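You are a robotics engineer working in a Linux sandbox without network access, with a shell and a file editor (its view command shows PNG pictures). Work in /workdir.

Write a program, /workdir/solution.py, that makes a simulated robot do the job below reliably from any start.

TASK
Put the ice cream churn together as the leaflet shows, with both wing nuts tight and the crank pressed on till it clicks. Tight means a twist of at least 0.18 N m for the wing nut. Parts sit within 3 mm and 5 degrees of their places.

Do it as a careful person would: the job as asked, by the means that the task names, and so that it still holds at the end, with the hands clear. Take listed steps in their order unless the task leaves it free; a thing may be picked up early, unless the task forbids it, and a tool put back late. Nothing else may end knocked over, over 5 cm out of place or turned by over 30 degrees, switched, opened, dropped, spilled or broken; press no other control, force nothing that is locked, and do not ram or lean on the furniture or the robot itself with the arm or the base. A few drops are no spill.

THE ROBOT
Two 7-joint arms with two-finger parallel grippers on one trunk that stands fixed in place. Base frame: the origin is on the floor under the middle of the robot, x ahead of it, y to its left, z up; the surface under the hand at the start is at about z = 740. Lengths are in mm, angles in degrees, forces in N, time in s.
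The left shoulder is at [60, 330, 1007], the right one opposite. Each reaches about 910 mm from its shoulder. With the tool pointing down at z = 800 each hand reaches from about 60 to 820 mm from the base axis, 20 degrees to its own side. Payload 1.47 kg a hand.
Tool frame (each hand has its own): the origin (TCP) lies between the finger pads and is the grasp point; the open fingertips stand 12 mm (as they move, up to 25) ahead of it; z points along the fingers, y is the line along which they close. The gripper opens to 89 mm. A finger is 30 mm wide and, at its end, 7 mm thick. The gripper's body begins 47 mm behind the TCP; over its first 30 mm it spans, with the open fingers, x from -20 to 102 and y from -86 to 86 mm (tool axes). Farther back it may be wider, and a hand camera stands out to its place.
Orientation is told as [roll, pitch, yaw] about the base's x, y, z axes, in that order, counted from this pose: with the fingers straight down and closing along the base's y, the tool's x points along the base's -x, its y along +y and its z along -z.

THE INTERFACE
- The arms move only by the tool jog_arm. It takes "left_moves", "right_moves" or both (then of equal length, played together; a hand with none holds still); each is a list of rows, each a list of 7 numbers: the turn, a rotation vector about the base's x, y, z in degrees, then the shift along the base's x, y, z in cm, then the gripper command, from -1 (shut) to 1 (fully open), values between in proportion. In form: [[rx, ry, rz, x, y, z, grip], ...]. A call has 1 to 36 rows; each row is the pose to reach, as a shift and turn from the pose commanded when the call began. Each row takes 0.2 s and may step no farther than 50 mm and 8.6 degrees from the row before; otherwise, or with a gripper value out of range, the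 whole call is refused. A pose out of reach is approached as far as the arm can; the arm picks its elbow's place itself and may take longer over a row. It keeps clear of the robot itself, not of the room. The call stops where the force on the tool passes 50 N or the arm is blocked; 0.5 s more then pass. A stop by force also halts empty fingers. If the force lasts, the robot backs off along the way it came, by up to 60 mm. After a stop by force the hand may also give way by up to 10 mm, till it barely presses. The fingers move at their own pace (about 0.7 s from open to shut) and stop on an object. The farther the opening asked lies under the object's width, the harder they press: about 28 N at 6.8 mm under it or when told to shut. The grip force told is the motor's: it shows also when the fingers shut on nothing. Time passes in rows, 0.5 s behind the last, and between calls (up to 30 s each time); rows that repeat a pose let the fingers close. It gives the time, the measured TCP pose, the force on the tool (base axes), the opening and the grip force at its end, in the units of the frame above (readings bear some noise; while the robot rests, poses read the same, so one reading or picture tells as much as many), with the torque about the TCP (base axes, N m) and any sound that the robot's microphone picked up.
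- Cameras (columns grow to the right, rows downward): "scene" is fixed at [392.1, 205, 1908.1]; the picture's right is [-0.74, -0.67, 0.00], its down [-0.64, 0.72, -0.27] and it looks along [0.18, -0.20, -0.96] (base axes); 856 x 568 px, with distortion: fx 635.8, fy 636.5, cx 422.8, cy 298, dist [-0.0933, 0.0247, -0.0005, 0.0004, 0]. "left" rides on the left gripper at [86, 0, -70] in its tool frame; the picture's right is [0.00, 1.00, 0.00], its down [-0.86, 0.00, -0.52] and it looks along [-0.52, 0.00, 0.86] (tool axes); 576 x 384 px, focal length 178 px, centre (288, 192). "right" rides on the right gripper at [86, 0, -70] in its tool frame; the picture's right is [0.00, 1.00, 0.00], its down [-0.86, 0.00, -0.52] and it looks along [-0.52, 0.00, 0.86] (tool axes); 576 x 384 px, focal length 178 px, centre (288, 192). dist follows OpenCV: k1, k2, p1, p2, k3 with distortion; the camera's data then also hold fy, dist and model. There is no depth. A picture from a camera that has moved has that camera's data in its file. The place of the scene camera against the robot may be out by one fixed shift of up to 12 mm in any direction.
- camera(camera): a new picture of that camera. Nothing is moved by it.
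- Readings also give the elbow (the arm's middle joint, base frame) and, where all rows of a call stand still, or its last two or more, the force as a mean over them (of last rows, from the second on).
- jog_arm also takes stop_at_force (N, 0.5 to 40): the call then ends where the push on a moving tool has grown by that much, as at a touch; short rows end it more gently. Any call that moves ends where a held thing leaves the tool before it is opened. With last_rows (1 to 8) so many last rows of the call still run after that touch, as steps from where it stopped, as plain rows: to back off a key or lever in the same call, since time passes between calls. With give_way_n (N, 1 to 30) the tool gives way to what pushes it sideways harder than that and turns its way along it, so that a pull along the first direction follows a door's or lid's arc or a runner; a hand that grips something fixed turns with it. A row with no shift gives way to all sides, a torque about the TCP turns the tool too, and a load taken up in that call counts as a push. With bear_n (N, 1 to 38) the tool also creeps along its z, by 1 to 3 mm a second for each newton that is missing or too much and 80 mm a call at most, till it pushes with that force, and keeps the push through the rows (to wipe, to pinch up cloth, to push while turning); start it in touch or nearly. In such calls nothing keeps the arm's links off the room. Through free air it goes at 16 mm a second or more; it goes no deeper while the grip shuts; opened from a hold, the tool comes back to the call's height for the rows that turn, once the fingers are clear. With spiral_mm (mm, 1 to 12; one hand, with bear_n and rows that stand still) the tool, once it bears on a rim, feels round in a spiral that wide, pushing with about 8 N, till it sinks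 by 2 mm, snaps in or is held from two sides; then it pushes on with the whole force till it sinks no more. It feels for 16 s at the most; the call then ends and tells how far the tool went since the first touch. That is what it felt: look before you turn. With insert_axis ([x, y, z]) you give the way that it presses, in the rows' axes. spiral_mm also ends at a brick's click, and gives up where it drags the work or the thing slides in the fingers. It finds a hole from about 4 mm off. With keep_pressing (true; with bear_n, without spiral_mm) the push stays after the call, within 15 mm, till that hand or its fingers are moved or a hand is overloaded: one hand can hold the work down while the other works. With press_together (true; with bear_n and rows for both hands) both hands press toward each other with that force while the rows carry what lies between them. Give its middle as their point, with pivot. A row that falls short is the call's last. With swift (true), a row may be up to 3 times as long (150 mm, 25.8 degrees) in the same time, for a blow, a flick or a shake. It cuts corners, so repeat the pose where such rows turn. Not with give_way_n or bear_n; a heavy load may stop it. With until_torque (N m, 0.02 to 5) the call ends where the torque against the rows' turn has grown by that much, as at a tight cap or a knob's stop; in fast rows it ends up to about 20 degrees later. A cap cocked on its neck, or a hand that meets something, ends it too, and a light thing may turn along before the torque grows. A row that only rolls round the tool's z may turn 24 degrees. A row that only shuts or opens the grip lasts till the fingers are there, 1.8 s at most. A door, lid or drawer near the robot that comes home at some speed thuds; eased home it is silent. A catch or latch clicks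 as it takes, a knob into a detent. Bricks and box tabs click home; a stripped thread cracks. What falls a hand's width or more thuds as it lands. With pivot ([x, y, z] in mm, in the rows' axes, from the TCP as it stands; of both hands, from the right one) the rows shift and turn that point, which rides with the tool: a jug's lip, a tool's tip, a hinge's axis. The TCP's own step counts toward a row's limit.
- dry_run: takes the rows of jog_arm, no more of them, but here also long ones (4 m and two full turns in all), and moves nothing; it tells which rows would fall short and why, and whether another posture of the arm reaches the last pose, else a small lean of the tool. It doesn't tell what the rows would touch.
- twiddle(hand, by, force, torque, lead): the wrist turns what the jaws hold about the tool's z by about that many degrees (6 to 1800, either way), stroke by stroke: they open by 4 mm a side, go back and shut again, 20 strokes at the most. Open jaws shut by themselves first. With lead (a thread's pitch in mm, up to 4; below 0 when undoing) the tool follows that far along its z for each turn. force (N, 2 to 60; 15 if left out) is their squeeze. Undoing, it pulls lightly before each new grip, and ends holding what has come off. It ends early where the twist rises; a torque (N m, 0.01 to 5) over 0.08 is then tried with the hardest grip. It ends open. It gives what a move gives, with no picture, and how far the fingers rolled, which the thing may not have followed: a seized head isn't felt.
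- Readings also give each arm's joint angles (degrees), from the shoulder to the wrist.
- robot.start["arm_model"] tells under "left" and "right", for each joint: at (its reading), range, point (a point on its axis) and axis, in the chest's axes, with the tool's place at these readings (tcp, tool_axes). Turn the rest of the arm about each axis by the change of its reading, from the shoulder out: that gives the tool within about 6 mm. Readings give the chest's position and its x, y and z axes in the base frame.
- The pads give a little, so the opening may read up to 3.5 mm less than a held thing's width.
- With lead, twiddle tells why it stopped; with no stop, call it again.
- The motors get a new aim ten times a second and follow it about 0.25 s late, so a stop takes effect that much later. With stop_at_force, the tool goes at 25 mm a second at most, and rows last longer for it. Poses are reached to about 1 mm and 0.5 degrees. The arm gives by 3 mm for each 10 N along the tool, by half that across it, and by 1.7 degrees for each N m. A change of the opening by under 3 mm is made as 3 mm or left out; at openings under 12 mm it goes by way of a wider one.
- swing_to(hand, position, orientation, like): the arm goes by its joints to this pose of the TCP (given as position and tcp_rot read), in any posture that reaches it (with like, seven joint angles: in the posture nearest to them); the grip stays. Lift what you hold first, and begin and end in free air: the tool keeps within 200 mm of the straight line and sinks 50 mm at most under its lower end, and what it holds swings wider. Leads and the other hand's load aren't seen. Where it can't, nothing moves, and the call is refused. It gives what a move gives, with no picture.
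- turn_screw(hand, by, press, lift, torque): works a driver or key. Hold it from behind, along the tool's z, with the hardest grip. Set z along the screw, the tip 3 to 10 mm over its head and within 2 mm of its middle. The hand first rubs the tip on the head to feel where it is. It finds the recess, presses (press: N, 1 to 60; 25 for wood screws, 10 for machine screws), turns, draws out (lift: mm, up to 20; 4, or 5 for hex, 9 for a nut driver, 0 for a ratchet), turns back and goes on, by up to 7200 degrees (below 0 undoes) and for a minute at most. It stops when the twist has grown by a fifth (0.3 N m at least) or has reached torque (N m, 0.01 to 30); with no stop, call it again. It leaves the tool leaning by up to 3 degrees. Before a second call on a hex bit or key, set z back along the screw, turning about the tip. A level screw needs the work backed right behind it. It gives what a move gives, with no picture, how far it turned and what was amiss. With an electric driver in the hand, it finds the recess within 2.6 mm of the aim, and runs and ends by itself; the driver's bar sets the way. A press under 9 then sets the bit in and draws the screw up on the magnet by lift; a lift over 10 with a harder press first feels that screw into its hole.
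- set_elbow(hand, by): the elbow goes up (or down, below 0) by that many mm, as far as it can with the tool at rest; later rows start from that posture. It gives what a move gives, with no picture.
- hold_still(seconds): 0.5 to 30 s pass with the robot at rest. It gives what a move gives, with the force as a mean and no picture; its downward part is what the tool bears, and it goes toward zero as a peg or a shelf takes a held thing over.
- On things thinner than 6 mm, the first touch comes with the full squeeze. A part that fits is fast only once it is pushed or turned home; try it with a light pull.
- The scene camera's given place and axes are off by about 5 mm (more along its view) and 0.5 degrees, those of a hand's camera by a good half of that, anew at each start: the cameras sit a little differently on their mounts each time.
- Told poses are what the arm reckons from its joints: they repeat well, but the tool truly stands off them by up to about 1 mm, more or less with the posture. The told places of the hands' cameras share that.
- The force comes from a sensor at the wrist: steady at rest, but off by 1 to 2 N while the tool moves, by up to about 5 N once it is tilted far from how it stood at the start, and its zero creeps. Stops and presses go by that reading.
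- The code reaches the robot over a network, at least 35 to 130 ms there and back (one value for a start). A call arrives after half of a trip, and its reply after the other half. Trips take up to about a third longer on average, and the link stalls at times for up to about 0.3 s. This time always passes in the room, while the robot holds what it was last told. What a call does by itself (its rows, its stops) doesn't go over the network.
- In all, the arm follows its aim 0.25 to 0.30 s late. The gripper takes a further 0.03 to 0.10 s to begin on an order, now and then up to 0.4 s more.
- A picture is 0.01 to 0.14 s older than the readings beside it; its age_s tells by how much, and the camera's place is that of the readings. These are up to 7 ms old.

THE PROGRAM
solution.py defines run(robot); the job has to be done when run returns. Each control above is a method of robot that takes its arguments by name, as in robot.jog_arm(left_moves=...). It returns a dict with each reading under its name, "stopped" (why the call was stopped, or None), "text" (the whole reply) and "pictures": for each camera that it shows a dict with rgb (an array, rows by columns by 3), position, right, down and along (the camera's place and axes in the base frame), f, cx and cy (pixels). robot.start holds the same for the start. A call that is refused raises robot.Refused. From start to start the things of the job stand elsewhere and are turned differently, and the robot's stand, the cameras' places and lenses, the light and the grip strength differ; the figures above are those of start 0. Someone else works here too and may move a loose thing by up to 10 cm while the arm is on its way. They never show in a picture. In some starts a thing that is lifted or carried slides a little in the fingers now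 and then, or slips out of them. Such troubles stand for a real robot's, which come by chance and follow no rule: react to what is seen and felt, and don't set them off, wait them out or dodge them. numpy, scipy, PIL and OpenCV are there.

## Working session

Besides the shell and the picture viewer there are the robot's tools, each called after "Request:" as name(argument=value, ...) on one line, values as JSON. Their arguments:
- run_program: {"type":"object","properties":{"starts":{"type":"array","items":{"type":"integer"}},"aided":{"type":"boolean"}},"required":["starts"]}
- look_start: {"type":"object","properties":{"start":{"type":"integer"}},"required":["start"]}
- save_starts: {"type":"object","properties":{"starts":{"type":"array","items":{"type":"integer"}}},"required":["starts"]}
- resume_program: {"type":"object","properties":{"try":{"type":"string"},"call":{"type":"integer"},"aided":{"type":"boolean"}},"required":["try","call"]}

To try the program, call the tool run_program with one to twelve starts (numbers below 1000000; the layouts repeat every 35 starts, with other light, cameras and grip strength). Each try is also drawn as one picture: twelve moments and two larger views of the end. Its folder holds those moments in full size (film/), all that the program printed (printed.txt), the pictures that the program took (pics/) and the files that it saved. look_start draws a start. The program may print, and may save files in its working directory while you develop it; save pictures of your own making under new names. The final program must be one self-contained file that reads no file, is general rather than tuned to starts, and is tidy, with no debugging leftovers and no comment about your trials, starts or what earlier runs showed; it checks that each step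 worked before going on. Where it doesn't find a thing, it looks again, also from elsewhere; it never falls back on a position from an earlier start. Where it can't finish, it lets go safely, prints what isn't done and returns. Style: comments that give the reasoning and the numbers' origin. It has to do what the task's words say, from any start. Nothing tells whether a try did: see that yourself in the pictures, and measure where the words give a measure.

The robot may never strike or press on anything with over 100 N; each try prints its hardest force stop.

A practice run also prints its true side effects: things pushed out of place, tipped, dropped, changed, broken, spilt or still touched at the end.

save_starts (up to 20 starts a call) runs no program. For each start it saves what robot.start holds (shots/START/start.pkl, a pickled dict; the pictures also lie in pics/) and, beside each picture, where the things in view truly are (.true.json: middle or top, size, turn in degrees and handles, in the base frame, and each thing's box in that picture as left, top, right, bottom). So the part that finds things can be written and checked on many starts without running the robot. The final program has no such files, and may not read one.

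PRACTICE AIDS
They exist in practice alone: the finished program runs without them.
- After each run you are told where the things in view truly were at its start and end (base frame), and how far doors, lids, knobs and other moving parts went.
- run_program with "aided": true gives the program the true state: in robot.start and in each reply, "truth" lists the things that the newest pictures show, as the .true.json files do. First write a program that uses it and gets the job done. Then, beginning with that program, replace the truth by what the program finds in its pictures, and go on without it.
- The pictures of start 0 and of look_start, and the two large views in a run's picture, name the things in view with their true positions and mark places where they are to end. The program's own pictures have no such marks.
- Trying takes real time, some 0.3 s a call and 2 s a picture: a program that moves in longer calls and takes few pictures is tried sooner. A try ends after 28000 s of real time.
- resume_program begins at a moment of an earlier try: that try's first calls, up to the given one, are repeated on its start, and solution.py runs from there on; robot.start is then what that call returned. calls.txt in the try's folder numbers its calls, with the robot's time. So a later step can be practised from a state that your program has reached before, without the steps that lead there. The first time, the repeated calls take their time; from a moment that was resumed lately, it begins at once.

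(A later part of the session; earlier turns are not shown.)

```bash
cd /workdir && cat src/10_geometry.py src/20_models.py
```

```text
import collections
import contextlib
import functools
import heapq
import itertools
import re

import cv2
import numpy as np
from scipy import ndimage
from scipy.spatial import ConvexHull
from scipy.spatial.transform import Rotation

TABLE = 740.0                       # height of the work top, from the robot's description
UP = np.array([0.0, 0.0, 1.0])


# ---------------------------------------------------------------- poses (4 x 4, mm and degrees)

def pose(turn=None, place=(0, 0, 0)):
    T = np.eye(4)
    T[:3, :3] = np.eye(3) if turn is None else turn
    T[:3, 3] = place
    return T


def spin(x=0.0, y=0.0, z=0.0):
    """Rotation matrix of a rotation vector."""
    return Rotation.from_rotvec([x, y, z], degrees=True).as_matrix()


def turn_of(R):
    """Rotation vector of a rotation matrix."""
    return Rotation.from_matrix(R).as_rotvec(degrees=True)


def inverse(T):
    return np.linalg.inv(T)


def apply(T, points):
    return np.asarray(points, float) @ T[:3, :3].T + T[:3, 3]


def shifted(T, by):
    return pose(T[:3, :3], T[:3, 3] + by)


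def length(v):
    return np.linalg.norm(v, axis=-1)


def unit(v):
    return v / np.maximum(length(v), 1e-9)[..., None]


def azimuth(v):
    return np.degrees(np.arctan2(v[..., 1], v[..., 0]))


def heading(angle):
    return spin(z=angle)[:, 0]


def wrap(angle, period=360.0):
    return (angle + period / 2) % period - period / 2


def lean(T):
    """Angle between a part's own z and the vertical."""
    return np.degrees(np.arccos(np.clip(T[2, 2], -1, 1)))


# ---------------------------------------------------------------- shapes made of convex solids

def lathe(profile, x=0.0, facets=36):
    """Corners of a solid of revolution about z, from (radius, height) pairs."""
    a = np.arange(facets) * 2 * np.pi / facets
    return np.vstack([np.c_[x + r * np.cos(a), r * np.sin(a), np.full(facets, z)]
                      for r, z in profile])


def slab(outline, thickness):
    """Corners of a plate in the x-z plane, from (x, z) pairs."""
    return np.array([[x, y, z] for x, z in outline for y in (-thickness / 2, thickness / 2)], float)


def block(xs, ys, zs):
    return np.array([[x, y, z] for x in xs for y in ys for z in zs], float)


def around(corners, count):
    """Copies of a solid, evenly spaced about z."""
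    return [corners @ spin(z=360 * k / count).T for k in range(count)]


class Shape:
    """Convex solids, each given as (material, corners), with samples of their edges and faces.

    Holes are (x, z, radius, side) of a rim in a face that looks up (side 1) or down (side -1).
    They show as edges but hide nothing.
    """

    def __init__(self, solids, holes=(), spacing=2.0):
        self.solids = [corners for _, corners in solids]
        self.corners = np.vstack(self.solids)
        self.middle = (self.corners.min(0) + self.corners.max(0)) / 2
        self.radius = length(self.corners - self.middle).max()
        self.planes, edges, faces = [], [], []
        for material, corners in solids:
            hull = ConvexHull(corners)
            self.planes.append(np.unique(hull.equations.round(5), axis=0))
            edges += self._edges(hull, spacing)
            faces += self._faces(hull, material, 2 * spacing)
        for x, z, radius, side in holes:
            for a in np.linspace(0, 360, max(12, int(2 * np.pi * radius / spacing)), False):
                edges.append(((x, 0, z) + radius * heading(a), heading(a + 90), side * UP, side * UP))
        self.edge, self.tangent, self.normal_a, self.normal_b = map(np.array, zip(*edges))
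        self.face, self.face_normal, self.material = map(np.array, zip(*faces))
        # Where facets of a round surface meet there is no edge to be seen, save at the outline.
        bend = (self.normal_a * self.normal_b).sum(1)
        self.sharp = (bend < 0.8) | (bend > 0.99999)
        self.skin = np.vstack([self.face, self.edge[self.sharp][::2]])

    @staticmethod
    def _edges(hull, spacing):
        found = []
        for f, neighbours in enumerate(hull.neighbors):
            for corner, g in enumerate(neighbours):
                a, b = hull.equations[[f, g], :3]
                if g > f and a @ b < 0.9999:
                    p, q = hull.points[np.delete(hull.simplices[f], corner)]
                    n = max(1, round(length(q - p) / spacing))
                    found += [(p + (q - p) * (k + 0.5) / n, unit(q - p), a, b) for k in range(n)]
        return found

    @staticmethod
    def _faces(hull, material, spacing):
        triangles = hull.points[hull.simplices]
        area = length(np.cross(triangles[:, 1] - triangles[:, 0], triangles[:, 2] - triangles[:, 0]))
        random = np.random.default_rng(0)
        chosen = random.choice(len(area), int(hull.area / spacing ** 2) + 1, p=area / area.sum())
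        return [(random.dirichlet((1, 1, 1)) @ triangles[k], hull.equations[k, :3], material)
                for k in chosen]

    def hides(self, points, eye, margin=-0.03):
        """Which points have a solid, grown by margin, between them and the eye."""
        hidden = np.zeros(len(points), bool)
        for planes in self.planes:
            near = points @ planes[:, :3].T + planes[:, 3] - margin
            far = planes[:, :3] @ eye + planes[:, 3] - margin
            crossing = near / np.where(near == far, 1e-9, near - far)
            enters = np.where(near > far, crossing, 0).max(1)
            leaves = np.where(near <= far, crossing, 1).min(1)
            hidden |= np.maximum(enters, 0) < np.minimum(leaves, 1)
        return hidden

    def depth(self, points):
        """How far points lie inside the shape; below 0, about how far outside."""
        return np.max([-(points @ p[:, :3].T + p[:, 3]).max(-1) for p in self.planes], axis=0)

    def visible_edges(self, eye):
        a = ((eye - self.edge) * self.normal_a).sum(1) > 0
        b = ((eye - self.edge) * self.normal_b).sum(1) > 0
        k = np.nonzero((a != b) | (a & self.sharp))[0]
        return k[~self.hides(self.edge[k], eye)]

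    def visible_faces(self, eye):
        # Faces seen at a grazing angle lie so near the outline that their colour is mixed.
        k = np.nonzero((unit(eye - self.face) * self.face_normal).sum(1) > 0.25)[0]
        return k[~self.hides(self.face[k], eye)]

    def aspects(self):
        """Directions all round, and for each a few edge and face samples that show from there."""
        k = np.arange(160) + 0.5
        z, a = 1 - k / 80, k * np.pi * (3 - 5 ** 0.5)                  # a Fibonacci spiral
        ways = np.c_[np.sqrt(1 - z * z) * np.cos(a), np.sqrt(1 - z * z) * np.sin(a), z]
        edges, faces = [], []
        for way in ways:
            eye = self.middle + 300 * way
            k = self.visible_edges(eye)
            run = np.cumsum(length(np.cross(self.tangent[k], way)))
            edges.append(k[np.searchsorted(run, (np.arange(40) + 0.5) / 40 * run[-1])])
            k = self.visible_faces(eye)
            # A small patch of another colour tells as much as a large one.
            share = np.array([(self.material[k] == m).sum() for m in self.material[k]]) ** -0.7
            faces.append(np.random.default_rng(0).choice(k, 24, p=share / share.sum()))
        return ways, np.array(edges), np.array(faces)


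# ---------------------------------------------------------------- the gripper

def tip_ahead(opening):
    """How far the fingertips stand ahead of the TCP: they swing on parallel links of 55 mm."""
    return np.sqrt(55 ** 2 - (opening / 2 - 8.2) ** 2) - 30.7


def finger_solids(opening):
    """Pad, back, and links of each finger in the tool frame, as measured in the pictures."""
    y, z = opening / 2, tip_ahead(opening)

    def across(outline, width):
        return slab(outline, width)[:, [1, 0, 2]]

    finger = [block((-14.8, 14.8), (y, y + 7.5), (z - 33, z)),
              block((-12, 12), (y + 7, y + 11), (z - 40, z - 14)),
              across([(y + 3, z - 33), (y + 11, z - 34), (y + 35, z - 60), (y + 24, z - 69),
                      (y + 3, z - 45)], 24),
              across([(y + 6, z - 40), (y + 16, z - 39), (y + 20, z - 46), (32, -85), (12, -85)], 36),
              across([(y + 35, z - 59), (y + 20, z - 66), (y / 2 + 64, y / 5 - 85), (y / 2 + 45, -92),
                      (35, -92)], 24)]
    return [solid * (1, side, 1) for side in (1, -1) for solid in finger]


HAND_BODY = [np.vstack([block((-25, 25), (-36, 36), (-47,)), block((-30, 30), (-52, 52), (-75,)),
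                        block((-38, 38), (-50, 50), (-150,))]),
             block((-56, -34), (-22, 22), (-115, -68))]                 # the box on its side
HAND_CAMERA = [block((70, 106), (-15, 15), (-92, -54)),
               slab([(30, -128), (30, -112), (80, -78), (88, -90)], 16)]
# The wrist's last bend sits 76 mm beside the tool's axis, on whichever side the arm chooses.
WRIST = lathe([(48, -150), (128, -225), (128, -300)], facets=16)


@functools.lru_cache(None)
def hand_shape(opening):
    """What the hand's own camera sees of it."""
    return Shape([("hand", s) for s in finger_solids(opening) + HAND_BODY[:1]], spacing=30)


@functools.lru_cache(None)
def hand_skin(opening):
    """Points on the fingers, and points on the rest of the hand and wrist, in the tool frame."""
    def skin(solids, spacing):
        shape = Shape([("hand", s) for s in solids], spacing=spacing)
        points = np.vstack([shape.corners, shape.edge[shape.sharp], shape.face])
        return points[shape.depth(points) < 1]
    return (skin(finger_solids(opening), 9),
            np.vstack([skin(HAND_BODY + HAND_CAMERA, 16), skin([WRIST], 32)]))


# ---------------------------------------------------------------- the parts of the churn
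# All sizes were measured in close pictures. A part's origin is the middle of its foot.

STUD_X, STUD_TOP = 97.0, 151.3
PAIL_RIM, PAIL_MOUTH, PAIL_HEIGHT, PAIL_FLOOR = 81.0, 72.2, 125.5, 12.0

PAIL_SOLIDS = ([("wood", lathe([(72, 0), (PAIL_RIM, PAIL_HEIGHT)]))]
               + [("blue", s) for s in around(slab([(77, 137), (112, 137), (112, 125), (77, 88)], 30), 2)]
               + [("steel", s) for s in around(lathe([(3, 137), (3, STUD_TOP)], STUD_X, 16), 2)])
BRIDGE_SOLIDS = [("blue", block((-112, 112), (-16, 16), (0, 8))),
                 ("blue", lathe([(27, 0), (27, 26), (24, 30)])),
                 ("steel", lathe([(5, 30), (5, 42)], facets=16))]
MOUTH = (0, PAIL_HEIGHT, PAIL_MOUTH, 1)

PAIL = Shape(PAIL_SOLIDS, [MOUTH], spacing=3)
BRIDGED_PAIL = Shape(PAIL_SOLIDS + [(m, s + 137 * UP) for m, s in BRIDGE_SOLIDS], [MOUTH], spacing=3)
PAIL_DEPTHS = Shape([("wood", lathe([(72, 0), (79, 100)]))], spacing=30)    # hides what lies deep in it
CAN = Shape([("steel", lathe([(36, 0), (36, 105)])), ("hollow", lathe([(33.4, 104), (33.4, 105.1)]))])
BLADE = slab([(22, 0), (27, 0), (31, 4), (31, 88), (22, 88)], 6)
DASHER = Shape([("steel", lathe([(6, 0), (6, 136), (4.5, 138)], facets=16))]
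               + [("wood", s) for s in around(BLADE, 4)]
               + [("steel", block((-22, 22), (-1, 1), (z - 4.7, z + 4.7)) @ spin(z=turn))
                  for z in (11, 45.3, 79.5) for turn in (0, 90)])
LID = Shape([("steel", lathe([(41, 0), (41, 11)])), ("steel", lathe([(14, 11), (14, 25)]))],
            holes=[(0, 25, 6.6, 1), (0, 0, 36.7, -1)])
BRIDGE = Shape(BRIDGE_SOLIDS,
               holes=[(x, z, 3.8, side) for x in (-STUD_X, STUD_X) for z, side in ((8, 1), (0, -1))])
WING = slab([(6, 0.5), (17, 11), (17, 19.3), (14, 22.3), (8.7, 21.3), (5.5, 10)], 4)
NUT = Shape([("brass", s) for s in [lathe([(7, 0), (7, 8.7), (5.7, 10)], facets=24)] + around(WING, 2)],
            holes=[(0, 10, 2.7, 1), (0, 0, 2.7, -1)], spacing=1)
CRANK = Shape([("steel", lathe([(12, 0), (12, 17.5)], facets=24)),
               ("steel", block((0, 71), (-7.3, 7.3), (0, 4))),
               ("red", lathe([(8.4, 4), (11.3, 12), (12, 36.5), (5.6, 43.3)], 62, 24))],
              holes=[(0, 0, 5.3, -1)], spacing=1.5)


# Where a part can be pinched: the point midway between the pads, the width there, the line that
# the fingers close along (None: any across the part's z), how much less it is liked, whether the
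# part can be mounted by it, the hand's greatest tilt, how much farther the fingers may close, and
# how much wider they come down.
Pinch = collections.namedtuple("Pinch", "centre width line cost mounts tilt slack gape",
                               defaults=(None, 0.0, True, 65, 0, 16))
X, Y, Z = (1, 0, 0), (0, 1, 0), (0, 0, 1)


class Part:
    """A part, where it belongs, and where it was last seen.

    period: the turn about its own z after which it looks the same; 0 for a round part.
    rests: the attitudes it can take on the table, the likeliest first, as turns about x, y and z.
    seat: its place in the pail's frame.  entry: how far above that it first meets a close fit.
    """

    def __init__(self, name, shape, period, rests, pinches, seat=(0, 0, 0), entry=0):
        self.name, self.shape, self.period, self.pinches = name, shape, period, pinches
        self.rests = [spin(x=x) @ spin(y=y) @ spin(z=z) for x, y, z in rests]
        self.seat, self.entry = pose(place=seat), entry
        self.pose = None
        self.seen = False               # whether the pose still holds
        self.misses = 0                 # searches in vain since it was last found
        self.handled = self.mounted = self.fast = False     # fast: screwed tight, or clicked home

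    def resting(self, turn, place):
        """The pose with that attitude, on the table, with its middle over a place."""
        T = pose(turn, (*(place[:2] - (turn @ self.shape.middle)[:2]), 0))
        T[2, 3] = TABLE - apply(T, self.shape.corners)[:, 2].min()
        return T

    @property
    def middle(self):
        return apply(self.pose, self.shape.middle)

    @property
    def done(self):
        return self.mounted and (self.fast or self.shape is not NUT)

    @property
    def on_table(self):
        return apply(self.pose, self.shape.corners)[:, 2].min() < TABLE + 4


def make_parts():
    """The pail, then the parts in the leaflet's order. The slanted rests follow from the outlines."""
    upright, on_side, upside_down = (0, 0, 0), (90, 0, 0), (180, 0, 0)
    nuts = [Part(f"{side} wing nut", NUT, 180,
                 [on_side, (90, 0, 17), (90, 0, -17), (113, 0, 0), upright, upside_down, (0, 43.7, 0)],
                 [Pinch((0, 0, 15), 34, X), Pinch((0, 0, 11), 22, Z, 2, False, 10),
                  # The corner of a tilted pad passes between the wings and holds the hub.
                  Pinch((0, 0, 11), 22, Z, 4, False, 45, 12),
                  # Standing on one wing, it is taken by the other.
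                  *(Pinch((wing, 0, 16), 4, Y, 5, False) for wing in (-12, 12))], (x, 0, STUD_TOP), 0)
            for side, x in (("right", STUD_X), ("left", -STUD_X))]
    return [Part("pail", PAIL, 180, [upright], []),
            Part("can", CAN, 0, [upright, on_side, upside_down],
                 [Pinch((0, 0, z), 72, None, cost) for z, cost in ((94, 0), (75, 0.2), (52, 0.4), (20, 0.4))],
                 (0, 0, PAIL_FLOOR), 16),
            Part("dasher", DASHER, 90, [upright, (90, 0, 45)],
                 # Lying, it can also be taken across its two upper blades.
                 [Pinch((0, 0, 124), 12),
                  *(Pinch((14 * x, 14 * y, z), 48, (x, -y, 0), 2, False) for z in (25, 65)
                    for x, y in itertools.product((-0.707, 0.707), repeat=2))], (0, 0, 15), 102),
            Part("lid", LID, 0, [upright, upside_down, on_side],
                 [Pinch((0, 0, 21), 28), Pinch((0, 0, 5.5), 82, None, 3, False)], (0, 0, 109), 40),
            Part("bridge", BRIDGE, 180, [upright, (90, 0, 5.6), (90, 0, -5.6), (148, -16, 0), (148, 16, 0)],
                 [Pinch((0, 0, 20), 54, X), Pinch((0, 0, 20), 54, None, 1.5), Pinch((0, 0, 8), 54, Y, 2, False),
                  *(Pinch((x, 0, 4), 8, Z, 4, False) for x in (-45, 45)),
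                  # Upside down, it is taken by the raised edge of its bar.
                  *(Pinch((x, y, 4), 8, Z, 5, False, 20, gape=50) for x in (-55, 55) for y in (-11, 11))],
                 (0, 0, 137), 16),
            *nuts,
            Part("crank", CRANK, 360, [on_side, upright, (-90, 0, 0), (180, 23, 0)],
                 [Pinch((0, 0, 13), 24, X), Pinch((0, 0, 13), 24, None, 1), Pinch((62, 0, 25), 24, None, 1, False),
                  Pinch((31, 0, 2), 4, Z, 2, False)], (0, 0, 167), 12)]
```

```bash
cd /workdir && cat src/30_vision.py src/40_search.py
```

```text
# ---------------------------------------------------------------- pictures

# The hand camera as the robot's description gives it, in the tool frame (columns: right, down, along).
CAMERA_MOUNT = pose(spin(y=-31.13) @ spin(z=90), (86.4, 0, -70))


def ramp(value, zero, one):
    return np.clip((value - zero) / (one - zero), 0, 1)


def sample(image, pixels, method=cv2.INTER_LINEAR):
    """Values of an image at fractional pixels (... x 2); zero outside of it."""
    flat = np.asarray(pixels, np.float32).reshape(-1, 2)
    rows = -(-len(flat) // 1024)
    grid = np.resize(flat, (rows, 1024, 2))              # OpenCV limits a map's width and height
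    values = cv2.remap(image, grid, None, method).reshape(rows * 1024, -1)[:len(flat)]
    return values.reshape(pixels.shape[:-1] + image.shape[2:])


class View:
    """A picture from a hand's camera, with what is needed to lay shapes over it."""

    def __init__(self, picture, tcp, opening):
        # The camera's told axes are finer than the tool's told angles, so they give the tool's turn.
        axes = np.array([picture["right"], picture["down"], picture["along"]]).T
        self.tool = pose(Rotation.from_matrix(axes @ CAMERA_MOUNT[:3, :3].T).as_matrix(), tcp)
        self.rgb = picture["rgb"].astype(np.float32)
        self.focal = picture["f"]
        self.centre = np.array([picture["cx"], picture["cy"]]) - 0.5
        self.size = np.array(self.rgb.shape[1::-1])
        self.opening = opening
        self.hand = hand_shape(round(opening))
        self.table_colour = None
        self.cache = {}
        self.set_mount(CAMERA_MOUNT)

    def set_mount(self, mount):
        self.mount, self.camera = mount, self.tool @ mount
        self.eye = self.camera[:3, 3]
        self.to_camera = inverse(self.camera)
        self.clear = self.uncovered([])

    def uncovered(self, covers):
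        """Pixels that show neither the hand nor one of the covers, given as (shape, pose)."""
        clear = np.ones(self.rgb.shape[:2], np.uint8)
        for shape, T in [(self.hand, self.tool), *covers]:
            for solid in shape.solids:
                outline = self.project(apply(T, solid)).round().astype(np.int32)
                cv2.fillConvexPoly(clear, cv2.convexHull(outline), 0)
        return cv2.erode(clear, np.ones((5, 5), np.uint8), borderValue=0).astype(np.float32)

    def project(self, points):
        q = apply(self.to_camera, points)
        return q[..., :2] / np.maximum(q[..., 2:], 5) * self.focal + self.centre

    def pixel_size(self, points):
        return np.maximum(apply(self.to_camera, points)[..., 2], 5) / self.focal

    def sees(self, points):
        return sample(self.clear, self.project(points)) > 0.99

    def on_table(self):
        """Where each pixel's ray meets the plane of the work top."""
        u, v = np.meshgrid(*(np.arange(n) for n in self.size))
        rays = np.dstack([(u - self.centre[0]), (v - self.centre[1]), np.full(u.shape, self.focal)])
        rays = rays @ self.camera[:3, :3].T
        return self.eye + rays * (TABLE - self.eye[2]) / np.minimum(rays[..., 2:], -1e-3)

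    def logs(self):
        """Logarithms of the colours: their differences do not depend on how bright the light is."""
        return np.log(cv2.GaussianBlur(self.rgb, (0, 0), 0.7) + 12)

    def colour(self):
        """Per pixel: brightness, red over green, and green over blue."""
        r, g, b = self.logs.transpose(2, 0, 1)
        return np.dstack([g, r - g, g - b])

    def tensor(self):
        """Per pixel: the gradient as a vector of twice its angle, and its square."""
        gx, gy = (cv2.Sobel(self.logs, -1, *d, scale=1 / 8) for d in ((1, 0), (0, 1)))
        return np.dstack([(gx * gx - gy * gy).mean(2), (2 * gx * gy).mean(2), (gx * gx + gy * gy).mean(2)])

    def edge_field(self, blur):
        """Direction of the edges within about blur pixels; weak in clutter and on plain ground."""
        if blur not in self.cache:
            t = self.tensor / (self.tensor[..., 2:] + 0.02 ** 2)       # 2 % a pixel is well over the grain
            t = cv2.GaussianBlur(t, (0, 0), blur)
            self.cache[blur] = t[..., :2] / (t[..., 2:] + 0.3 / blur)
        return self.cache[blur]

    def likeness(self, material):
        """How well each pixel's colour, taken against the work top's, suits a material (0 to 1)."""
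        if material not in self.cache:
            light, red, yellow = (self.colour - self.table_colour).transpose(2, 0, 1)
            glare = 0.6 * ramp(self.rgb[..., 1], 240, 250) * ramp(light, 0.15, 0.3)
            value = {"blue": lambda: ramp(-red, 0.1, 0.25) * ramp(-yellow, 0.15, 0.3),
                     "red": lambda: ramp(red - yellow, 0.25, 0.5),
                     "brass": lambda: np.maximum(ramp(yellow, 0.12, 0.4) * ramp(red - yellow, 0.25, 0.0), glare),
                     "wood": lambda: ramp(red, 0.08, 0.2) * ramp(yellow, -0.2, 0.0),
                     "hollow": lambda: ramp(light, -0.25, -0.7),
                     "steel": lambda: ramp(np.abs(red + 0.03), 0.3, 0.15) * ramp(yellow, 0.35, 0.2)}
            self.cache[material] = value[material]().astype(np.float32)
        return self.cache[material]

    def find_edges(self, pixels, normals, reach):
        """For each pixel: how far along its normal the likeliest edge lies, and its strength."""
        steps = np.arange(-reach - 1, reach + 1.01, 0.25)
        along = np.c_[-normals[:, 1], normals[:, 0]]
        line = pixels[:, None] + steps[:, None] * normals[:, None]
        profile = sum(sample(self.rgb, line + side * along[:, None], cv2.INTER_CUBIC)
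                      for side in (-0.7, 0, 0.7)) / 3
        slope = length(profile[:, 4:] - profile[:, :-4])
        before, here, after, steps = slope[:, :-2], slope[:, 1:-1], slope[:, 2:], steps[3:-3]
        field = sample(self.edge_field(0.6), line[:, 3:-3])
        agrees = (field[..., 0] * (normals[:, :1] ** 2 - normals[:, 1:] ** 2)
                  + field[..., 1] * 2 * normals[:, :1] * normals[:, 1:]) / (length(field) + 1e-3)
        peaks = here * (here > before) * (here >= after) * (agrees > 0.6)       # within 27 degrees
        # A faint edge near by is preferred to a strong one far off.
        k = (np.sqrt(peaks) * np.exp(-0.5 * (steps / (0.6 * reach)) ** 2)).argmax(1)
        a, b, c = (v[np.arange(len(k)), k] for v in (before, here, after))
        offset = steps[k] + 0.25 * np.clip(0.5 * (a - c) / np.minimum(a - 2 * b + c, -1e-6), -1, 1)
        return offset, peaks[np.arange(len(k)), k]


def outline_in(view, shape, T, covers=()):
    """Points and tangents of the edges of a shape that the view shows, in the shape's frame."""
    k = shape.visible_edges(apply(inverse(T), view.eye))
    points = apply(T, shape.edge[k])
    pixels = view.project(points)
    shown = ((pixels > 4) & (pixels < view.size - 5)).all(1)
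    for cover, place in [(view.hand, view.tool), *covers]:
        local = inverse(place)
        # Grown a little, so that the cover's own outline is not taken for the shape's.
        margin = 1.0 if cover is view.hand else 0.3
        shown[shown] = ~cover.hides(apply(local, points[shown]), apply(local, view.eye), margin)
    return shape.edge[k[shown]], shape.tangent[k[shown]]


def normals_in(view, points, tangents):
    pixels = view.project(points)
    along = unit(view.project(points + 0.1 * tangents) - pixels)
    return pixels, np.c_[-along[:, 1], along[:, 0]]


def adjust(sightings, spread, reaches):
    """The numbers that lay projected edges on the pictures' edges, by robust least squares.

    sightings(x) lists (view, carry, points, tangents), where carry(x) takes the points to the base
    frame. spread is what each number is expected to be off by; reaches are in pixels.
    """
    spread = np.array(spread, float)
    x = np.zeros(len(spread))
    for reach in reaches:
        matches = []
        for view, carry, points, tangents in sightings(x):
            if len(points) > 3:
                T = carry(x)
                pixels, normals = normals_in(view, apply(T, points), tangents @ T[:3, :3].T)
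                offset, strength = view.find_edges(pixels, normals, reach)
                matches.append((view, carry, points, normals, (pixels * normals).sum(1) + offset, strength))
        if not matches:
            break

        def misses(y):
            return np.concatenate([(view.project(apply(carry(y), points)) * normals).sum(1) - target
                                   for view, carry, points, normals, target, _ in matches])

        trust = ramp(np.concatenate([m[-1] for m in matches]), 3, 25)       # grey levels a pixel
        start, first = x, misses(x)
        slopes = np.array([(misses(x + 0.01 * d) - first) / 0.01 for d in np.eye(len(x))]).T
        for _ in range(4):
            miss = first + slopes @ (x - start)
            # Neighbouring samples share their errors, hence a whole pixel as each one's spread.
            weight = trust / (1 + (miss / (0.3 * reach)) ** 2) ** 2
            normal = (slopes.T * weight) @ slopes + np.diag(1 / spread ** 2)
            x = x - np.linalg.solve(normal, slopes.T @ (weight * miss) + x / spread ** 2)
    return x


def nudge(shift, turn, pivot):
    """A small motion: a rotation vector about a pivot, then a shift."""
    R = spin(*turn)
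    return pose(R, pivot - R @ pivot + shift)


def fit(shape, T, views, spread, axes=np.eye(3), reaches=(5, 4, 3, 2, 1.5), covers=(), about=None):
    """Refine a shape's pose. spread: mm along and degrees about the given axes."""
    pivot = apply(T, shape.middle) if about is None else about

    def moved(x):
        return nudge(axes @ x[:3], axes @ x[3:], pivot) @ T

    return moved(adjust(lambda x: [(v, moved, *outline_in(v, shape, moved(x), covers)) for v in views],
                        spread, reaches))


@functools.lru_cache(None)
def pad_outline(opening):
    """Points and tangents of the finger pads' outline; farther back the links join it."""
    pads = Shape([("hand", s) for s in finger_solids(opening)[::5]], spacing=0.7)
    eye = CAMERA_MOUNT[:3, 3]
    k = pads.visible_edges(eye)
    a, b = (((eye - pads.edge[k]) * n[k]).sum(1) > 0 for n in (pads.normal_a, pads.normal_b))
    k = k[(a != b) & (pads.edge[k, 2] > tip_ahead(opening) - 22)]
    return pads.edge[k], pads.tangent[k]


def calibrate(groups, things, reaches):
    """Correct the mounts of the cameras that took each group of views, and the things' poses.

    A camera sits some mm and tenths of a degree off its told place. Its own fingers show the
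    shift; things on the table, seen from several places, show the turn.
    """
    count = len(groups)

    def error(x, k):
        return nudge(x[6 * k:6 * k + 3], x[6 * k + 3:6 * k + 6], CAMERA_MOUNT[:3, 3])

    def place(x, j):
        dx, dy, turn = x[6 * count + 3 * j:][:3]
        return nudge((dx, dy, 0), (0, 0, turn), things[j].middle) @ things[j].pose

    def carry(view, k, j, x):
        return view.tool @ inverse(error(x, k)) @ (np.eye(4) if j is None else inverse(view.tool) @ place(x, j))

    sightings = []
    for k, views in enumerate(groups):
        for view in views:
            sightings.append((view, functools.partial(carry, view, k, None), *pad_outline(view.opening)))
            for j, thing in enumerate(things):
                covers = [(other.shape, other.pose) for other in things if other is not thing]
                points, tangents = outline_in(view, thing.shape, thing.pose, covers)
                sightings.append((view, functools.partial(carry, view, k, j), points[::2], tangents[::2]))
    turn = 0.5 if things else 0.25
    x = adjust(lambda x: sightings, [4, 4, 4, turn, turn, turn] * count + [5, 5, 5] * len(things), reaches)
    for thing, T in [(thing, place(x, j)) for j, thing in enumerate(things)]:
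        thing.pose = T
    for k, views in enumerate(groups):
        for view in views:
            view.set_mount(error(x, k) @ view.mount)


# ---------------------------------------------------------------- finding things

def near_work(view):
    """Pixels that look at the stretch of work top right in front of the robot."""
    x, y, _ = view.on_table().transpose(2, 0, 1)
    return (view.clear > 0) & (np.abs(x - 540) < 210) & (np.abs(y) < 450)


def table_colour(views):
    """The work top's colour in one camera: that of most plain pixels."""
    plain = [near_work(v) & (cv2.GaussianBlur(v.tensor[..., 2], (0, 0), 2) < 0.012 ** 2) for v in views]
    return np.median(np.vstack([v.colour[p] for v, p in zip(views, plain)]), axis=0).astype(np.float32)


def bare_table(view):
    """Pixels of bare work top: plain, of its hue, and broadly joined to the stretch near the robot."""
    if "bare" not in view.cache:
        light, red, yellow = (view.colour - view.table_colour).transpose(2, 0, 1)
        tint = cv2.GaussianBlur(view.colour[..., 1:], (0, 0), 1.2)
        tint_change = sum(cv2.Sobel(tint, -1, *d, scale=1 / 8) ** 2 for d in ((1, 0), (0, 1))).sum(2)
        # Shadows are softer than any outline, and they hardly change the tint.
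        plain = (view.tensor[..., 2] < 0.04 ** 2) & (tint_change < 0.016 ** 2) & (view.clear > 0)
        plain &= (np.abs(red) < 0.19) & (np.abs(yellow) < 0.25) & (light > -1.4)
        patches, _ = ndimage.label(ndimage.binary_erosion(plain, iterations=5, border_value=1))
        sizes = np.bincount(patches[near_work(view)], minlength=1)
        broad = np.isin(patches, np.nonzero(sizes[1:] > 500)[0] + 1)
        view.cache["bare"] = ndimage.binary_dilation(broad, iterations=9, mask=plain)
    return view.cache["bare"]


def rough_scores(shape, turn, places, view, clear, step):
    """How well the shape, so turned, suits the view with its origin at each place; NaN if unseen."""
    ways, edges, faces = shape.aspects
    middles = places + turn @ shape.middle
    aspect = (((view.eye - middles) @ turn) @ ways.T).argmax(1)
    R = (view.to_camera[:3, :3] @ turn).astype(np.float32)
    origins = apply(view.to_camera, places).astype(np.float32)[:, None]

    def rays(points):
        q = (points.astype(np.float32) @ R.T)[aspect] + origins
        return q[..., :2] / np.maximum(q[..., 2:], 5)

    ray = rays(shape.edge[edges])
    tangent = (shape.tangent[edges].astype(np.float32) @ R.T)[aspect]
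    tx, ty = (tangent[..., i] - ray[..., i] * tangent[..., 2] for i in (0, 1))
    blur = np.clip(round(0.3 * step / np.median(view.pixel_size(middles)), 0), 1, 4)
    pixels = ray * view.focal + view.centre
    field, seen = sample(view.edge_field(blur), pixels), sample(clear, pixels)
    agrees = (field[..., 0] * (ty * ty - tx * tx) - field[..., 1] * 2 * tx * ty) / (tx * tx + ty * ty + 1e-9)
    outline = (agrees * seen).sum(1) / np.maximum(seen.sum(1), 1)

    pixels = rays(shape.face[faces]) * view.focal + view.centre
    shown = sample(clear, pixels)
    colour = sum((sample(view.likeness(m), pixels) * (shape.material[faces] == m)[aspect] * shown).sum(1)
                 for m in set(shape.material)) / np.maximum(shown.sum(1), 1)
    return np.where(seen.mean(1) > 0.6, outline + 0.6 * colour, np.nan)


def agreement(shape, T, view, covers=()):
    """Share of the shape's edges that the picture has, its colours' likeness, and the share in view."""
    points, tangents = outline_in(view, shape, T, covers)
    if len(points) < 10:
        return 0.0, 0.0, 0.0
    eye = apply(inverse(T), view.eye)
    shown = len(points) / len(shape.visible_edges(eye))
    tangents = tangents @ T[:3, :3].T
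    points = apply(T, points)
    offset, strength = view.find_edges(*normals_in(view, points, tangents), 1.5)
    weight = length(np.cross(tangents, unit(points - view.eye)))
    edges = np.average(ramp(strength, 1.5, 6) * ramp(np.abs(offset), 1.4, 0.5), weights=weight)
    k = shape.visible_faces(eye)
    k = k[view.sees(apply(T, shape.face[k]))]
    for cover, place in covers:
        k = k[~cover.hides(apply(inverse(place) @ T, shape.face[k]), apply(inverse(place), view.eye))]
    pixels, materials = view.project(apply(T, shape.face[k])), shape.material[k]
    colours = [sample(view.likeness(m), pixels[materials == m]).mean()
               for m in set(materials) if (materials == m).mean() > 0.03]
    return edges, min(colours, default=0.0), shown


def support(shape, T, views, covers=(), expected=False):
    """How well the pictures bear out a pose (0 to 1), from the best two that show it; None if none does.

    Where the thing is expected, its edges are enough. Elsewhere, its colours and most of it must show.
    """
    marks = [edges * (1 if expected else ramp(colour, 0.05, 0.4) * ramp(shown, 0.2, 0.8)) for edges, colour, shown
             in (agreement(shape, T, view, covers) for view in views) if shown > 0.5]
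    return np.mean(sorted(marks)[-2:]) if marks else None


def fit_on_table(part, T, views, covers=()):
    """Refine place and heading. The height gives a little, as the arm's own reckoning may be off."""
    T = part.resting(T[:3, :3], apply(T, part.shape.middle))
    return fit(part.shape, T, views, [30, 30, 0.3, 0.01, 0.01, 20], covers=covers)


def settle(part, T, views, covers=()):
    """The same for a part that may have rocked: let it tip freely, then lay it on the nearest rest."""
    if sum(rest[2] @ T[2, :3] > 0.87 for rest in part.rests) > 1:           # within 30 degrees
        T = fit(part.shape, T, views, [30, 30, 0.3, 12, 12, 20], covers=covers)
        rest = max(part.rests, key=lambda rest: rest[2] @ T[2, :3])
        turn = spin(z=turn_of(T[:3, :3] @ rest.T)[2]) @ rest
        T = part.resting(turn, apply(T, part.shape.middle))
    return fit_on_table(part, T, views, covers)


def guesses_at(shape, turn, middles, views, masks, step, count):
    """The best few of the poses with that turn and with the middle at those places: (score, pose)."""
    origins = middles - turn @ shape.middle
    scores = np.array([rough_scores(shape, turn, origins, view, clear, step) for view, clear in zip(views, masks)])
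    # A likeness in several views counts for more than one in a single view.
    scores = np.nansum(scores, axis=0) / (np.isfinite(scores).sum(0) + 0.3)
    return [(scores[k], pose(turn, origins[k])) for k in np.argsort(-scores)[:count] if scores[k] > 0]


def distinct(part, guesses, count, apart):
    """The best poses that lie well apart."""
    points = part.shape.corners[::7] if part.period else np.array([(0, 0, 0), 2 * part.shape.middle])
    kept = []
    for _, T in sorted(guesses, key=lambda guess: -guess[0]):
        if all(length(apply(T, points) - apply(other, points)).max() > apart for other in kept):
            kept.append(T)
            if len(kept) == count:
                break
    return kept


def search(part, views, places, rests, step, covers):
    """The best poses of a part resting with its middle near one of the places: (support, pose)."""
    shape, found = part.shape, []
    masks = [view.uncovered(covers) for view in views]
    for rest in rests:
        period = part.period if abs(rest[2, 2]) > 0.999 else 360
        count = max(1, round(period / min(20, 75 * step / shape.radius)))
        height = apply(part.resting(rest, np.zeros(2)), shape.middle)[2]
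        middles = np.c_[places, np.full(len(places), height)]
        guesses = [guess for k in range(count)
                   for guess in guesses_at(shape, spin(z=k * period / count) @ rest, middles, views, masks, step, 12)]
        for T in distinct(part, guesses, 5, min(0.7 * shape.radius, 25)):
            T = fit_on_table(part, T, views, covers)
            found.append((support(shape, T, views, covers) or 0.0, T))
    return sorted(found, key=lambda f: -f[0])


def search_askew(part, views, places, ground):
    """Likely poses of a part in any attitude, let down onto a height map with its middle over the places."""
    shape, random = part.shape, np.random.default_rng(0)
    masks, guesses = [view.clear for view in views], []
    points = shape.skin[::len(shape.skin) // 100] - shape.middle
    for way, yaw in itertools.product(shape.aspects[0], range(0, part.period or 1, 30)):
        turn = spin(z=azimuth(way)) @ spin(y=np.degrees(np.arccos(way[2]))) @ spin(z=yaw)
        turned = points @ turn.T
        heights = (ground[cell_of(places[:, None] + turned[:, :2])] - turned[:, 2]).max(1)
        guesses += guesses_at(shape, turn, np.c_[places, heights], views, masks, 14, 3)
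    # The best are shaken by less and less, and the best of those kept.
    for count, step in ((60, 11), (30, 8), (20, 5), (12, 3)):
        guesses = [guess for T in distinct(part, guesses, count, 12) for shake in range(10)
                   for guess in guesses_at(shape, spin(*random.normal(0, 0.7 * step * (shake > 0), 3)) @ T[:3, :3],
                                           apply(T, shape.middle) + random.normal(0, 0.6 * step, (80, 3)),
                                           views, masks, step, 1)]
    return distinct(part, guesses, 10, 8)
```

```bash
cd /workdir && cat src/45_room.py src/50_arm.py
```

```text
# ---------------------------------------------------------------- what stands where

CELL = 3.0
CORNER = np.array([0.0, -810.0])                    # the maps cover all that the arms can reach
CELLS = np.stack(np.mgrid[:400, :540], -1) * CELL + CORNER
MARGINS = (3, 6, 12, 21)                            # clearances that plans are graded by
SURE, FAIR = 0.52, 0.35                             # support that proves a pose, and that keeps one
TALL = 200                                          # for whatever is no part: more than any tin


def cell_of(points):
    k = np.rint((points[..., :2] - CORNER) / CELL).astype(int)
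    return np.clip(k[..., 0], 0, CELLS.shape[0] - 1), np.clip(k[..., 1], 0, CELLS.shape[1] - 1)


def disc(radius):
    return cv2.getStructuringElement(cv2.MORPH_ELLIPSE, (2 * round(radius / CELL) + 1,) * 2)


def distance_to(mask):
    return cv2.distanceTransform((~mask).astype(np.uint8), cv2.DIST_L2, 5) * CELL


def proof(thing):
    """The support that is taken as a find: the longer a thing is missing, the less is worth a closer look."""
    return max(SURE - 0.04 * thing.misses, FAIR + 0.05)


class Room:
    """The parts as last seen, and the work top as far as it has been seen bare."""

    def __init__(self):
        self.things = make_parts()
        self.pail, *self.parts = self.things
        self.bare = np.zeros(CELLS.shape[:2], bool)

    def map_table(self, views):
        points = np.dstack([CELLS, np.full(CELLS.shape[:2], TABLE)])
        for view in views:
            self.bare |= sample(bare_table(view).astype(np.float32), view.project(points)) > 0.5

    def known(self, but=None):
        """Shapes and poses of the things. The pail, once found, counts even while its place is in doubt."""
        return [(p.shape, p.pose) for p in self.things if (p.seen or (p is self.pail and p.pose is not None))
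                and p is not but and not (p.mounted and but is self.pail)]

    def place(self, thing, T):
        """Note a thing's pose. The mounted parts ride with the pail."""
        if thing is self.pail:
            # The leaflet's view from above has the crank on the right: that end is the pail's +x.
            T = T @ pose(spin(z=180)) if T[1, 0] > 0 else T
            for part in self.parts:
                if part.mounted:
                    part.pose = T @ part.seat
        thing.pose, thing.seen, thing.misses = T, True, 0

    @contextlib.contextmanager
    def supposing(self, thing, T):
        """For a while, take a thing to be somewhere else. The work top under it is bare."""
        self.bare |= distance_to(ndimage.binary_fill_holes(self.tops() > 0)) <= 6
        kept = thing.pose
        self.place(thing, T)
        try:
            yield
        finally:
            self.place(thing, kept)

    def join(self, part, T):
        """Note that a part sits in its seat, at the heading that T has."""
        part.seat = pose(spin(z=azimuth((inverse(self.pail.pose) @ T)[:3, 0])), part.seat[:3, 3])
        part.mounted = True
        self.place(part, self.pail.pose @ part.seat)
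        if part.shape is BRIDGE:
            self.pail.shape = BRIDGED_PAIL

    def tops(self, but=None):
        """Height map of the known things; 0 where there is none."""
        top = np.zeros(CELLS.shape[:2], np.float32)
        for shape, T in self.known(but):
            points = shape.skin
            if shape is self.pail.shape:                                        # it is hollow
                points = points[length(points[:, :2]) > PAIL_MOUTH - 1]
            points = apply(T, points)
            np.maximum.at(top, cell_of(points), points[:, 2])
        return cv2.morphologyEx(top, cv2.MORPH_CLOSE, disc(9))

    def surroundings(self):
        """Cells of the tins, the leaflet and all that lies past the work top's edges."""
        unseen = ~self.bare & (distance_to(ndimage.binary_fill_holes(self.tops() > 0)) > 6)
        blobs, _ = ndimage.label(cv2.morphologyEx(unseen.astype(np.uint8), cv2.MORPH_OPEN, disc(36)))
        # What is smaller than a tin's foot is a part, or a shadow. The pail is not known at first.
        least = 60000 if self.pail.pose is None else 11000
        return (blobs > 0) & (np.bincount(blobs.ravel())[blobs] * CELL ** 2 > least)

    def heights(self, but=None):
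        """Height map of all that a hand must keep clear of, grown by each of the margins."""
        x = CELLS[..., 0]
        beyond = self.surroundings() & (x > x[self.bare].min() + 60)    # nothing stands on the robot's side
        # The leaflet is the one thing with a long straight foot. It leans back by 30 degrees.
        foot = beyond.argmax(0) * CELL
        straight = (foot > 600) & (ndimage.morphological_gradient(foot, 50) < 14)
        leaflet = ndimage.binary_dilation(straight, iterations=20)
        tall = np.where(leaflet, np.minimum((x - foot + 10) / np.tan(np.radians(30)), 280), TALL)
        top = np.maximum(self.tops(but), beyond * (TABLE + tall))
        return np.dstack([cv2.dilate(top.astype(np.float32), disc(m)) + 2 + m / 4 for m in MARGINS])

    def places_for(self, part, views, step, everywhere):
        """Places where the part might be: no view shows only bare table there, and nothing else is."""
        places = np.mgrid[150:1050:step, -750:750:step].reshape(2, -1).T
        half, broad, _ = np.sort(np.ptp(part.shape.corners, axis=0)) / 2
        middles = np.c_[places, np.full(len(places), TABLE + half)]
        x = CELLS[..., 0]
        possible = (distance_to(self.bare) < broad + 40) & (x > np.percentile(x[self.bare], 1))
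        if not everywhere:
            taken = self.surroundings() | ndimage.binary_fill_holes(self.tops(part) > 0)
            possible &= distance_to(taken) > 0.7 * half
        possible, seen = possible[cell_of(places)], False
        slack = {CAN: 45, LID: 15, CRANK: 20, DASHER: 15}.get(part.shape, step)     # steel mirrors the table
        for view in views:
            gap = cv2.distanceTransform(bare_table(view).astype(np.uint8), cv2.DIST_L2, 3)
            possible &= sample(gap, view.project(middles)) * view.pixel_size(middles) < slack
            seen |= view.sees(middles)
        return places[possible & seen]

    def overlaps(self, part, T):
        """Whether the part would lie in the same space as a known thing."""
        skin = apply(T, part.shape.skin[::9])
        return any((shape.depth(apply(inverse(place), skin)) > -1).mean() > 0.15
                   for shape, place in self.known(part))

    def find(self, thing, views, near=None, within=None, rests=None, everywhere=False):
        """Search the table for a thing, all over or within that far of a place; True if found."""
        step = 5 if thing.shape is NUT else 7
        places = self.places_for(thing, views, step, everywhere)
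        if within:
            places = places[length(places - near[:2]) < within]
        covers = self.known(thing)
        # A pose that is already known gives way only to a better one.
        least = max(proof(thing), 0.03 + (thing.seen and support(thing.shape, thing.pose, views, covers) or 0))
        for mark, T in search(thing, views, places, rests or thing.rests, step, covers) if len(places) else []:
            if mark > least and not self.overlaps(thing, T):
                self.place(thing, T)
                return True
        return False

    def confirm(self, thing, views):
        """Refine a thing's pose; False if the views show that it has gone, None if they cannot tell."""
        covers = self.known(thing)
        if not thing.on_table:
            return self.find_off_table(thing, views, [thing.pose], FAIR)
        if support(thing.shape, thing.pose, views, covers) is None:
            return None
        T = settle(thing, thing.pose, views, covers)
        if (support(thing.shape, T, views, covers, expected=True) or 0) < FAIR:
            return False
        self.place(thing, T)
        return True

    def follow(self, views):
        """Bring the places of the loose things near the camera up to date."""
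        self.map_table(views)
        for thing in self.things:
            if thing.seen and not thing.mounted and views[0].pixel_size(thing.middle) < 1.9:
                thing.seen = self.confirm(thing, views) is not False

    def find_off_table(self, part, views, guesses, least):
        """Fit a part that rests on others, from each guess; True if it is there.

        Steel mirrors the pail, so only the edges count, and of what is in the pail only the top.
        """
        covers = [(PAIL_DEPTHS, self.pail.pose)] + [(p.shape, p.pose) for p in self.parts
                                                    if p.mounted and p.shape not in (CAN, DASHER)]
        found = []
        for T in guesses:
            T = fit(part.shape, T, views, [3, 3, 3, 3, 3, 10], covers=covers, about=apply(T, part.shape.middle))
            edges = np.array([agreement(part.shape, T, view, covers)[0] for view in views])
            # Of two poses that fit, the better is the one that explains more: a lid's knob, say.
            amount = np.array([len(outline_in(view, part.shape, T, covers)[0]) for view in views])
            if np.sort(edges)[-2:].mean() > least and self.upholds(part, T):
                found.append(((edges ** 2 * amount ** 0.6).sum(), T))
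        if found:
            self.place(part, max(found, key=lambda f: f[0])[1])
        return bool(found)

    def upholds(self, part, T):
        """Whether a part could stay in a pose: it touches something on all sides of its middle."""
        skin = apply(T, part.shape.skin[::3])
        touches = skin[:, 2] < TABLE + 6
        for shape, place in self.known(part):
            touches |= shape.depth(apply(inverse(place), skin)) > -8
        ways = np.array([heading(angle) for angle in range(0, 360, 30)])
        return (((skin[touches] - apply(T, part.shape.middle)) @ ways.T).max(0, initial=-99) > -0.4 * part.shape.radius).all()

    def find_askew(self, part, views, near):
        """Search for a part that has come to rest on or against something; True if found."""
        places = np.mgrid[-130:131:9, -130:131:9].reshape(2, -1).T
        places = places[length(places) < 135] + near[:2]
        floor = TABLE + PAIL_FLOOR * (length(CELLS - self.pail.pose[:2, 3]) < PAIL_MOUTH)
        ground = np.maximum(self.tops(part), floor)
        return self.find_off_table(part, views, search_askew(part, views, places, ground), proof(part))

    def misfit(self, part, T):
        """How far a pose is off the part's seat, as a share of the 3 mm and 5 degrees allowed."""
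        local = inverse(self.pail.pose @ part.seat) @ T
        turned = abs(wrap(azimuth(local[:3, 0]), part.period)) if part.shape in (BRIDGE, CRANK) else 0
        # Of a tall part only the top shows, so that is where it is judged.
        top = part.shape.corners[:, 2].max() * UP
        return max(length(apply(local, top) - top) / 3, lean(local) / 5, turned / 5)

    def rise(self, part):
        """How far above its seat a part is clear of all the churn."""
        top = max(apply(p.pose, p.shape.corners)[:, 2].max() for p in self.things if p.mounted or p is self.pail)
        return max(top + 20 - apply(self.pail.pose, part.seat[:3, 3])[2], part.entry + 12)

    def pail_may_slide(self, shift):
        """Whether the pail keeps clear of the surroundings, and shoves no part, on that way."""
        centres = np.linspace(self.pail.pose[:3, 3], self.pail.pose[:3, 3] + shift, 5)
        gaps = np.full(5, 200.0)
        for part in self.parts:
            if part.seen and part.on_table:
                corners = apply(part.pose, part.shape.corners)
                gaps = np.minimum(gaps, length((corners - centres[:, None])[..., :2]).min(1))
        return gaps.min() > min(gaps[0] - 1, PAIL_RIM) and distance_to(self.surroundings())[cell_of(centres[-1])] > 125

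    def free_spots(self, part):
        """A few places with room round them to set a part down, the best first."""
        taken = self.surroundings() | ndimage.binary_fill_holes(self.tops(part) > 0)
        room = distance_to(taken) - np.ptp(part.shape.corners, axis=0).max() / 2
        # Near the middle both hands reach it.
        worth = np.minimum(room, 70) - 0.12 * length((CELLS - (540, 0)) * (2, 1))
        worth[(room < 20) | (CELLS[..., 0] < 420) | (CELLS[..., 0] > 760)] = -np.inf
        spots = []
        while len(spots) < 8 and np.isfinite(worth.max()):
            spots.append(CELLS[np.unravel_index(worth.argmax(), worth.shape)])
            worth[length(CELLS - spots[-1]) < 90] = -np.inf
        return spots


# ---------------------------------------------------------------- the arms

class Setback(Exception):
    """A step did not go as planned: look again and plan anew."""


class Impasse(Setback):
    """A setback that only a few more tries are spent on."""


def attitude(az, tilt, roll=0.0):
    """The tool's turn: its camera faces az, and tilt swings the fingers from straight down that way."""
    angles = np.stack(np.broadcast_arrays(az, roll, -tilt), -1)
    return Rotation.from_euler("ZXY", angles, degrees=True).as_matrix() * (1, -1, -1)


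def angles_of(T):
    """Azimuth, tilt and roll of a tool pose, or of several."""
    angles = Rotation.from_matrix(T[..., :3, :3] * (1, -1, -1)).as_euler("ZXY", degrees=True)
    return angles[..., [0, 2, 1]] * (1, -1, 1)


def poses_of(stances):
    """Tool poses from stances: rows of x, y, z, azimuth, tilt and roll."""
    poses = np.tile(np.eye(4), (len(stances), 1, 1))
    poses[:, :3, :3], poses[:, :3, 3] = attitude(*stances[:, 3:].T), stances[:, :3]
    return poses


def rows_through(stances):
    """Poses from the first stance through the others, within the 50 mm and 8.6 degrees of a row."""
    rows = []
    for a, b in zip(stances, stances[1:]):
        count = int(max(length(b[:3] - a[:3]) / 35, np.abs(b[3:] - a[3:]).sum() / 8)) + 1
        rows += [*np.linspace(a, b, count + 1)[1:], b]          # the arm follows a row late
    return list(poses_of(np.array(rows)))


# The joints at the parking place with the elbow up and the wrist unwound; both arms read alike.
PARKED_JOINTS = [-32, -39, 0, 137, 0, 82, -32]


class Arm:
    """One arm: its readings, the pose last commanded, what it holds, and moves along straight lines."""

    def __init__(self, robot, side):
        self.robot, self.side = robot, side
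        self.sign = 1 if side == "left" else -1
        self.shoulder = np.add(robot.start["chest position"], (60, 330 * self.sign, 0))
        self.home = pose(attitude(0, 0), (300, 480 * self.sign, 1050))      # clear of the other arm
        self.reply = robot.start
        self.aim = self.pose
        self.grip = 1.0
        self.mount, self.table_colour = CAMERA_MOUNT, None
        # The last joint tells which way round the wrist is wound.
        self.wound = self.outward(self.aim[:3, 3]) + self.sign * self.reading("joint angles")[6]
        self.part, self.hold, self.held_width = None, None, 0       # hold: the part's pose in the tool frame
        self.clicked = False
        self.failed = []                                    # poses at which something went wrong

    def reading(self, name):
        return np.array(self.reply[f"{self.side}_{name}"])

    @property
    def pose(self):
        turn = Rotation.from_euler("xyz", self.reading("tcp_rot"), degrees=True).as_matrix()
        return pose(turn * (-1, 1, -1), self.reading("position"))

    @property
    def opening(self):
        return float(self.reading("opening"))

    def outward(self, place):
        return azimuth(place - self.shoulder)

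    def stance(self, T, near=None):
        """Place and angles of a pose. The wrist never winds past facing its shoulder."""
        az, tilt, roll = angles_of(T)
        near = self.outward(T[:3, 3]) if near is None else near
        return np.array([*T[:3, 3], near + wrap(az - near), tilt, roll])

    def strain(self, poses):
        """How awkward tool poses are: 0 if they are easy, infinite if they are out of reach.

        The arm's model puts the wrist's bend 247 mm behind the TCP and 76 mm beside the tool's
        axis, and at most 648 mm from the shoulder.
        """
        turns, along, places = poses[..., :3, :3], poses[..., :3, 2], poses[..., :3, 3]
        wrist = places - 247 * along
        back = self.shoulder - wrist
        behind = (back * along).sum(-1)
        span = np.hypot(behind, length(back - behind[..., None] * along) - 76)
        wound = np.abs(wrap(azimuth(turns[..., 1]) + 90 - self.outward(places)))
        steep = along[..., 2] < -0.8
        possible = ((span > 190) & (span < 643) & (wound < np.where(steep, 150, 100))
                    & (wrist[..., 0] > 170))                                    # the trunk is there
        cost = (wound / 100) ** 2 + ramp(span, 600, 643) + ramp(span, 260, 190) + ramp(wrist[..., 0], 260, 170)
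        for T in self.failed:
            alike = (turns * T[:3, :3]).sum((-2, -1)) > 2.8                     # within 26 degrees
            cost = cost + 2.0 * (alike & (length(places - T[:3, 3]) < 70))
        return np.where(possible, cost, np.inf)

    def moves(self, poses):
        """The poses as the robot takes them."""
        return {f"{self.side}_moves": [[*turn_of(T[:3, :3] @ self.aim[:3, :3].T).tolist(),
                                        *((T[:3, 3] - self.aim[:3, 3]) / 10).tolist(), self.grip] for T in poses]}

    def reaches(self, poses):
        """How many of the poses, played in turn, the robot itself expects to reach."""
        asked = np.unique(np.linspace(0, len(poses) - 1, 36).round().astype(int))
        reply = self.robot.dry_run(**self.moves([poses[k] for k in asked]))
        row = re.search(r"\d+", reply.get(f"{self.side} hand would fall short", ""))
        return asked[int(row[0]) - 1] if row else len(poses)

    def jog(self, poses, **options):
        """Play the poses; True if the call was stopped on the way."""
        self.reply = self.robot.jog_arm(**self.moves(poses), **options)
        self.clicked |= bool(re.search("snap|click", str(self.reply.get("heard"))))
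        stopped = self.reply["stopped"]
        pushing = length(self.reading("wrist_force")) > 7                # the arm gives by 0.3 mm a newton
        arrived = not stopped and (pushing or length(poses[-1][:3, 3] - self.pose[:3, 3]) < 3)
        for T in poses if arrived else poses[:len(poses) // 2] + [self.pose]:
            self.wound += wrap(angles_of(T)[0] - self.wound)
        # After a stop, the robot takes the pose that it has as the one commanded.
        self.aim = poses[-1] if arrived else self.pose
        if self.part and ("left the tool" in (stopped or "") or self.opening < self.held_width - 5):
            part, self.part = self.part, None
            part.pose, part.seen = self.pose @ self.hold, False
            raise Setback("it slipped out of the fingers")
        return bool(stopped)

    def play(self, poses):
        """Move through free air; False if the arm falls short on the way."""
        for k in range(0, len(poses), 22):                # under half a turn in each call
            if self.jog(poses[k:k + 22]):
                self.failed.append(poses[-1])
                raise Setback("the arm met something")
            if self.aim is not poses[k:k + 22][-1]:
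                return False
        return True

    def go(self, goal):
        """Move in a straight line."""
        for _ in range(2):
            if self.play(rows_through([self.stance(self.aim, self.wound), self.stance(goal)])):
                return
        self.failed.append(goal)
        raise Setback("the arm fell short")

    def feel(self, goal, force, step=4.0):
        """Move slowly until the push has grown by force; True if it touched."""
        count = min(36, int(length(goal[:3, 3] - self.aim[:3, 3]) / step) + 1)
        poses = [shifted(goal, (self.aim - goal)[:3, 3] * k / count) for k in range(count)]
        return self.jog(poses[::-1], stop_at_force=force)

    def open(self, width):
        """Set the fingers' opening; 0 squeezes whatever lies between them."""
        self.grip = float(np.clip(width / 44.45 - 1, -1, 1))
        self.jog([self.aim])

    def unwind(self):
        """At the parking place: go back to the usual posture if the elbow or the wrist has flipped."""
        for _ in range(6):                                  # the robot does not always find a way at once
            if np.abs(self.reading("joint angles") - PARKED_JOINTS).max() > 70:
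                with contextlib.suppress(self.robot.Refused):
                    self.reply = self.robot.swing_to(hand=self.side, position=self.home[:3, 3].tolist(),
                                                     orientation=[0, 0, 180], like=PARKED_JOINTS)
                    self.aim, self.wound = self.pose, 0.0

    def picture(self):
        picture = self.robot.camera(camera=self.side)["pictures"][self.side]
        view = View(picture, self.pose[:3, 3], self.opening)
        view.set_mount(self.mount)
        view.table_colour = self.table_colour
        return view
```

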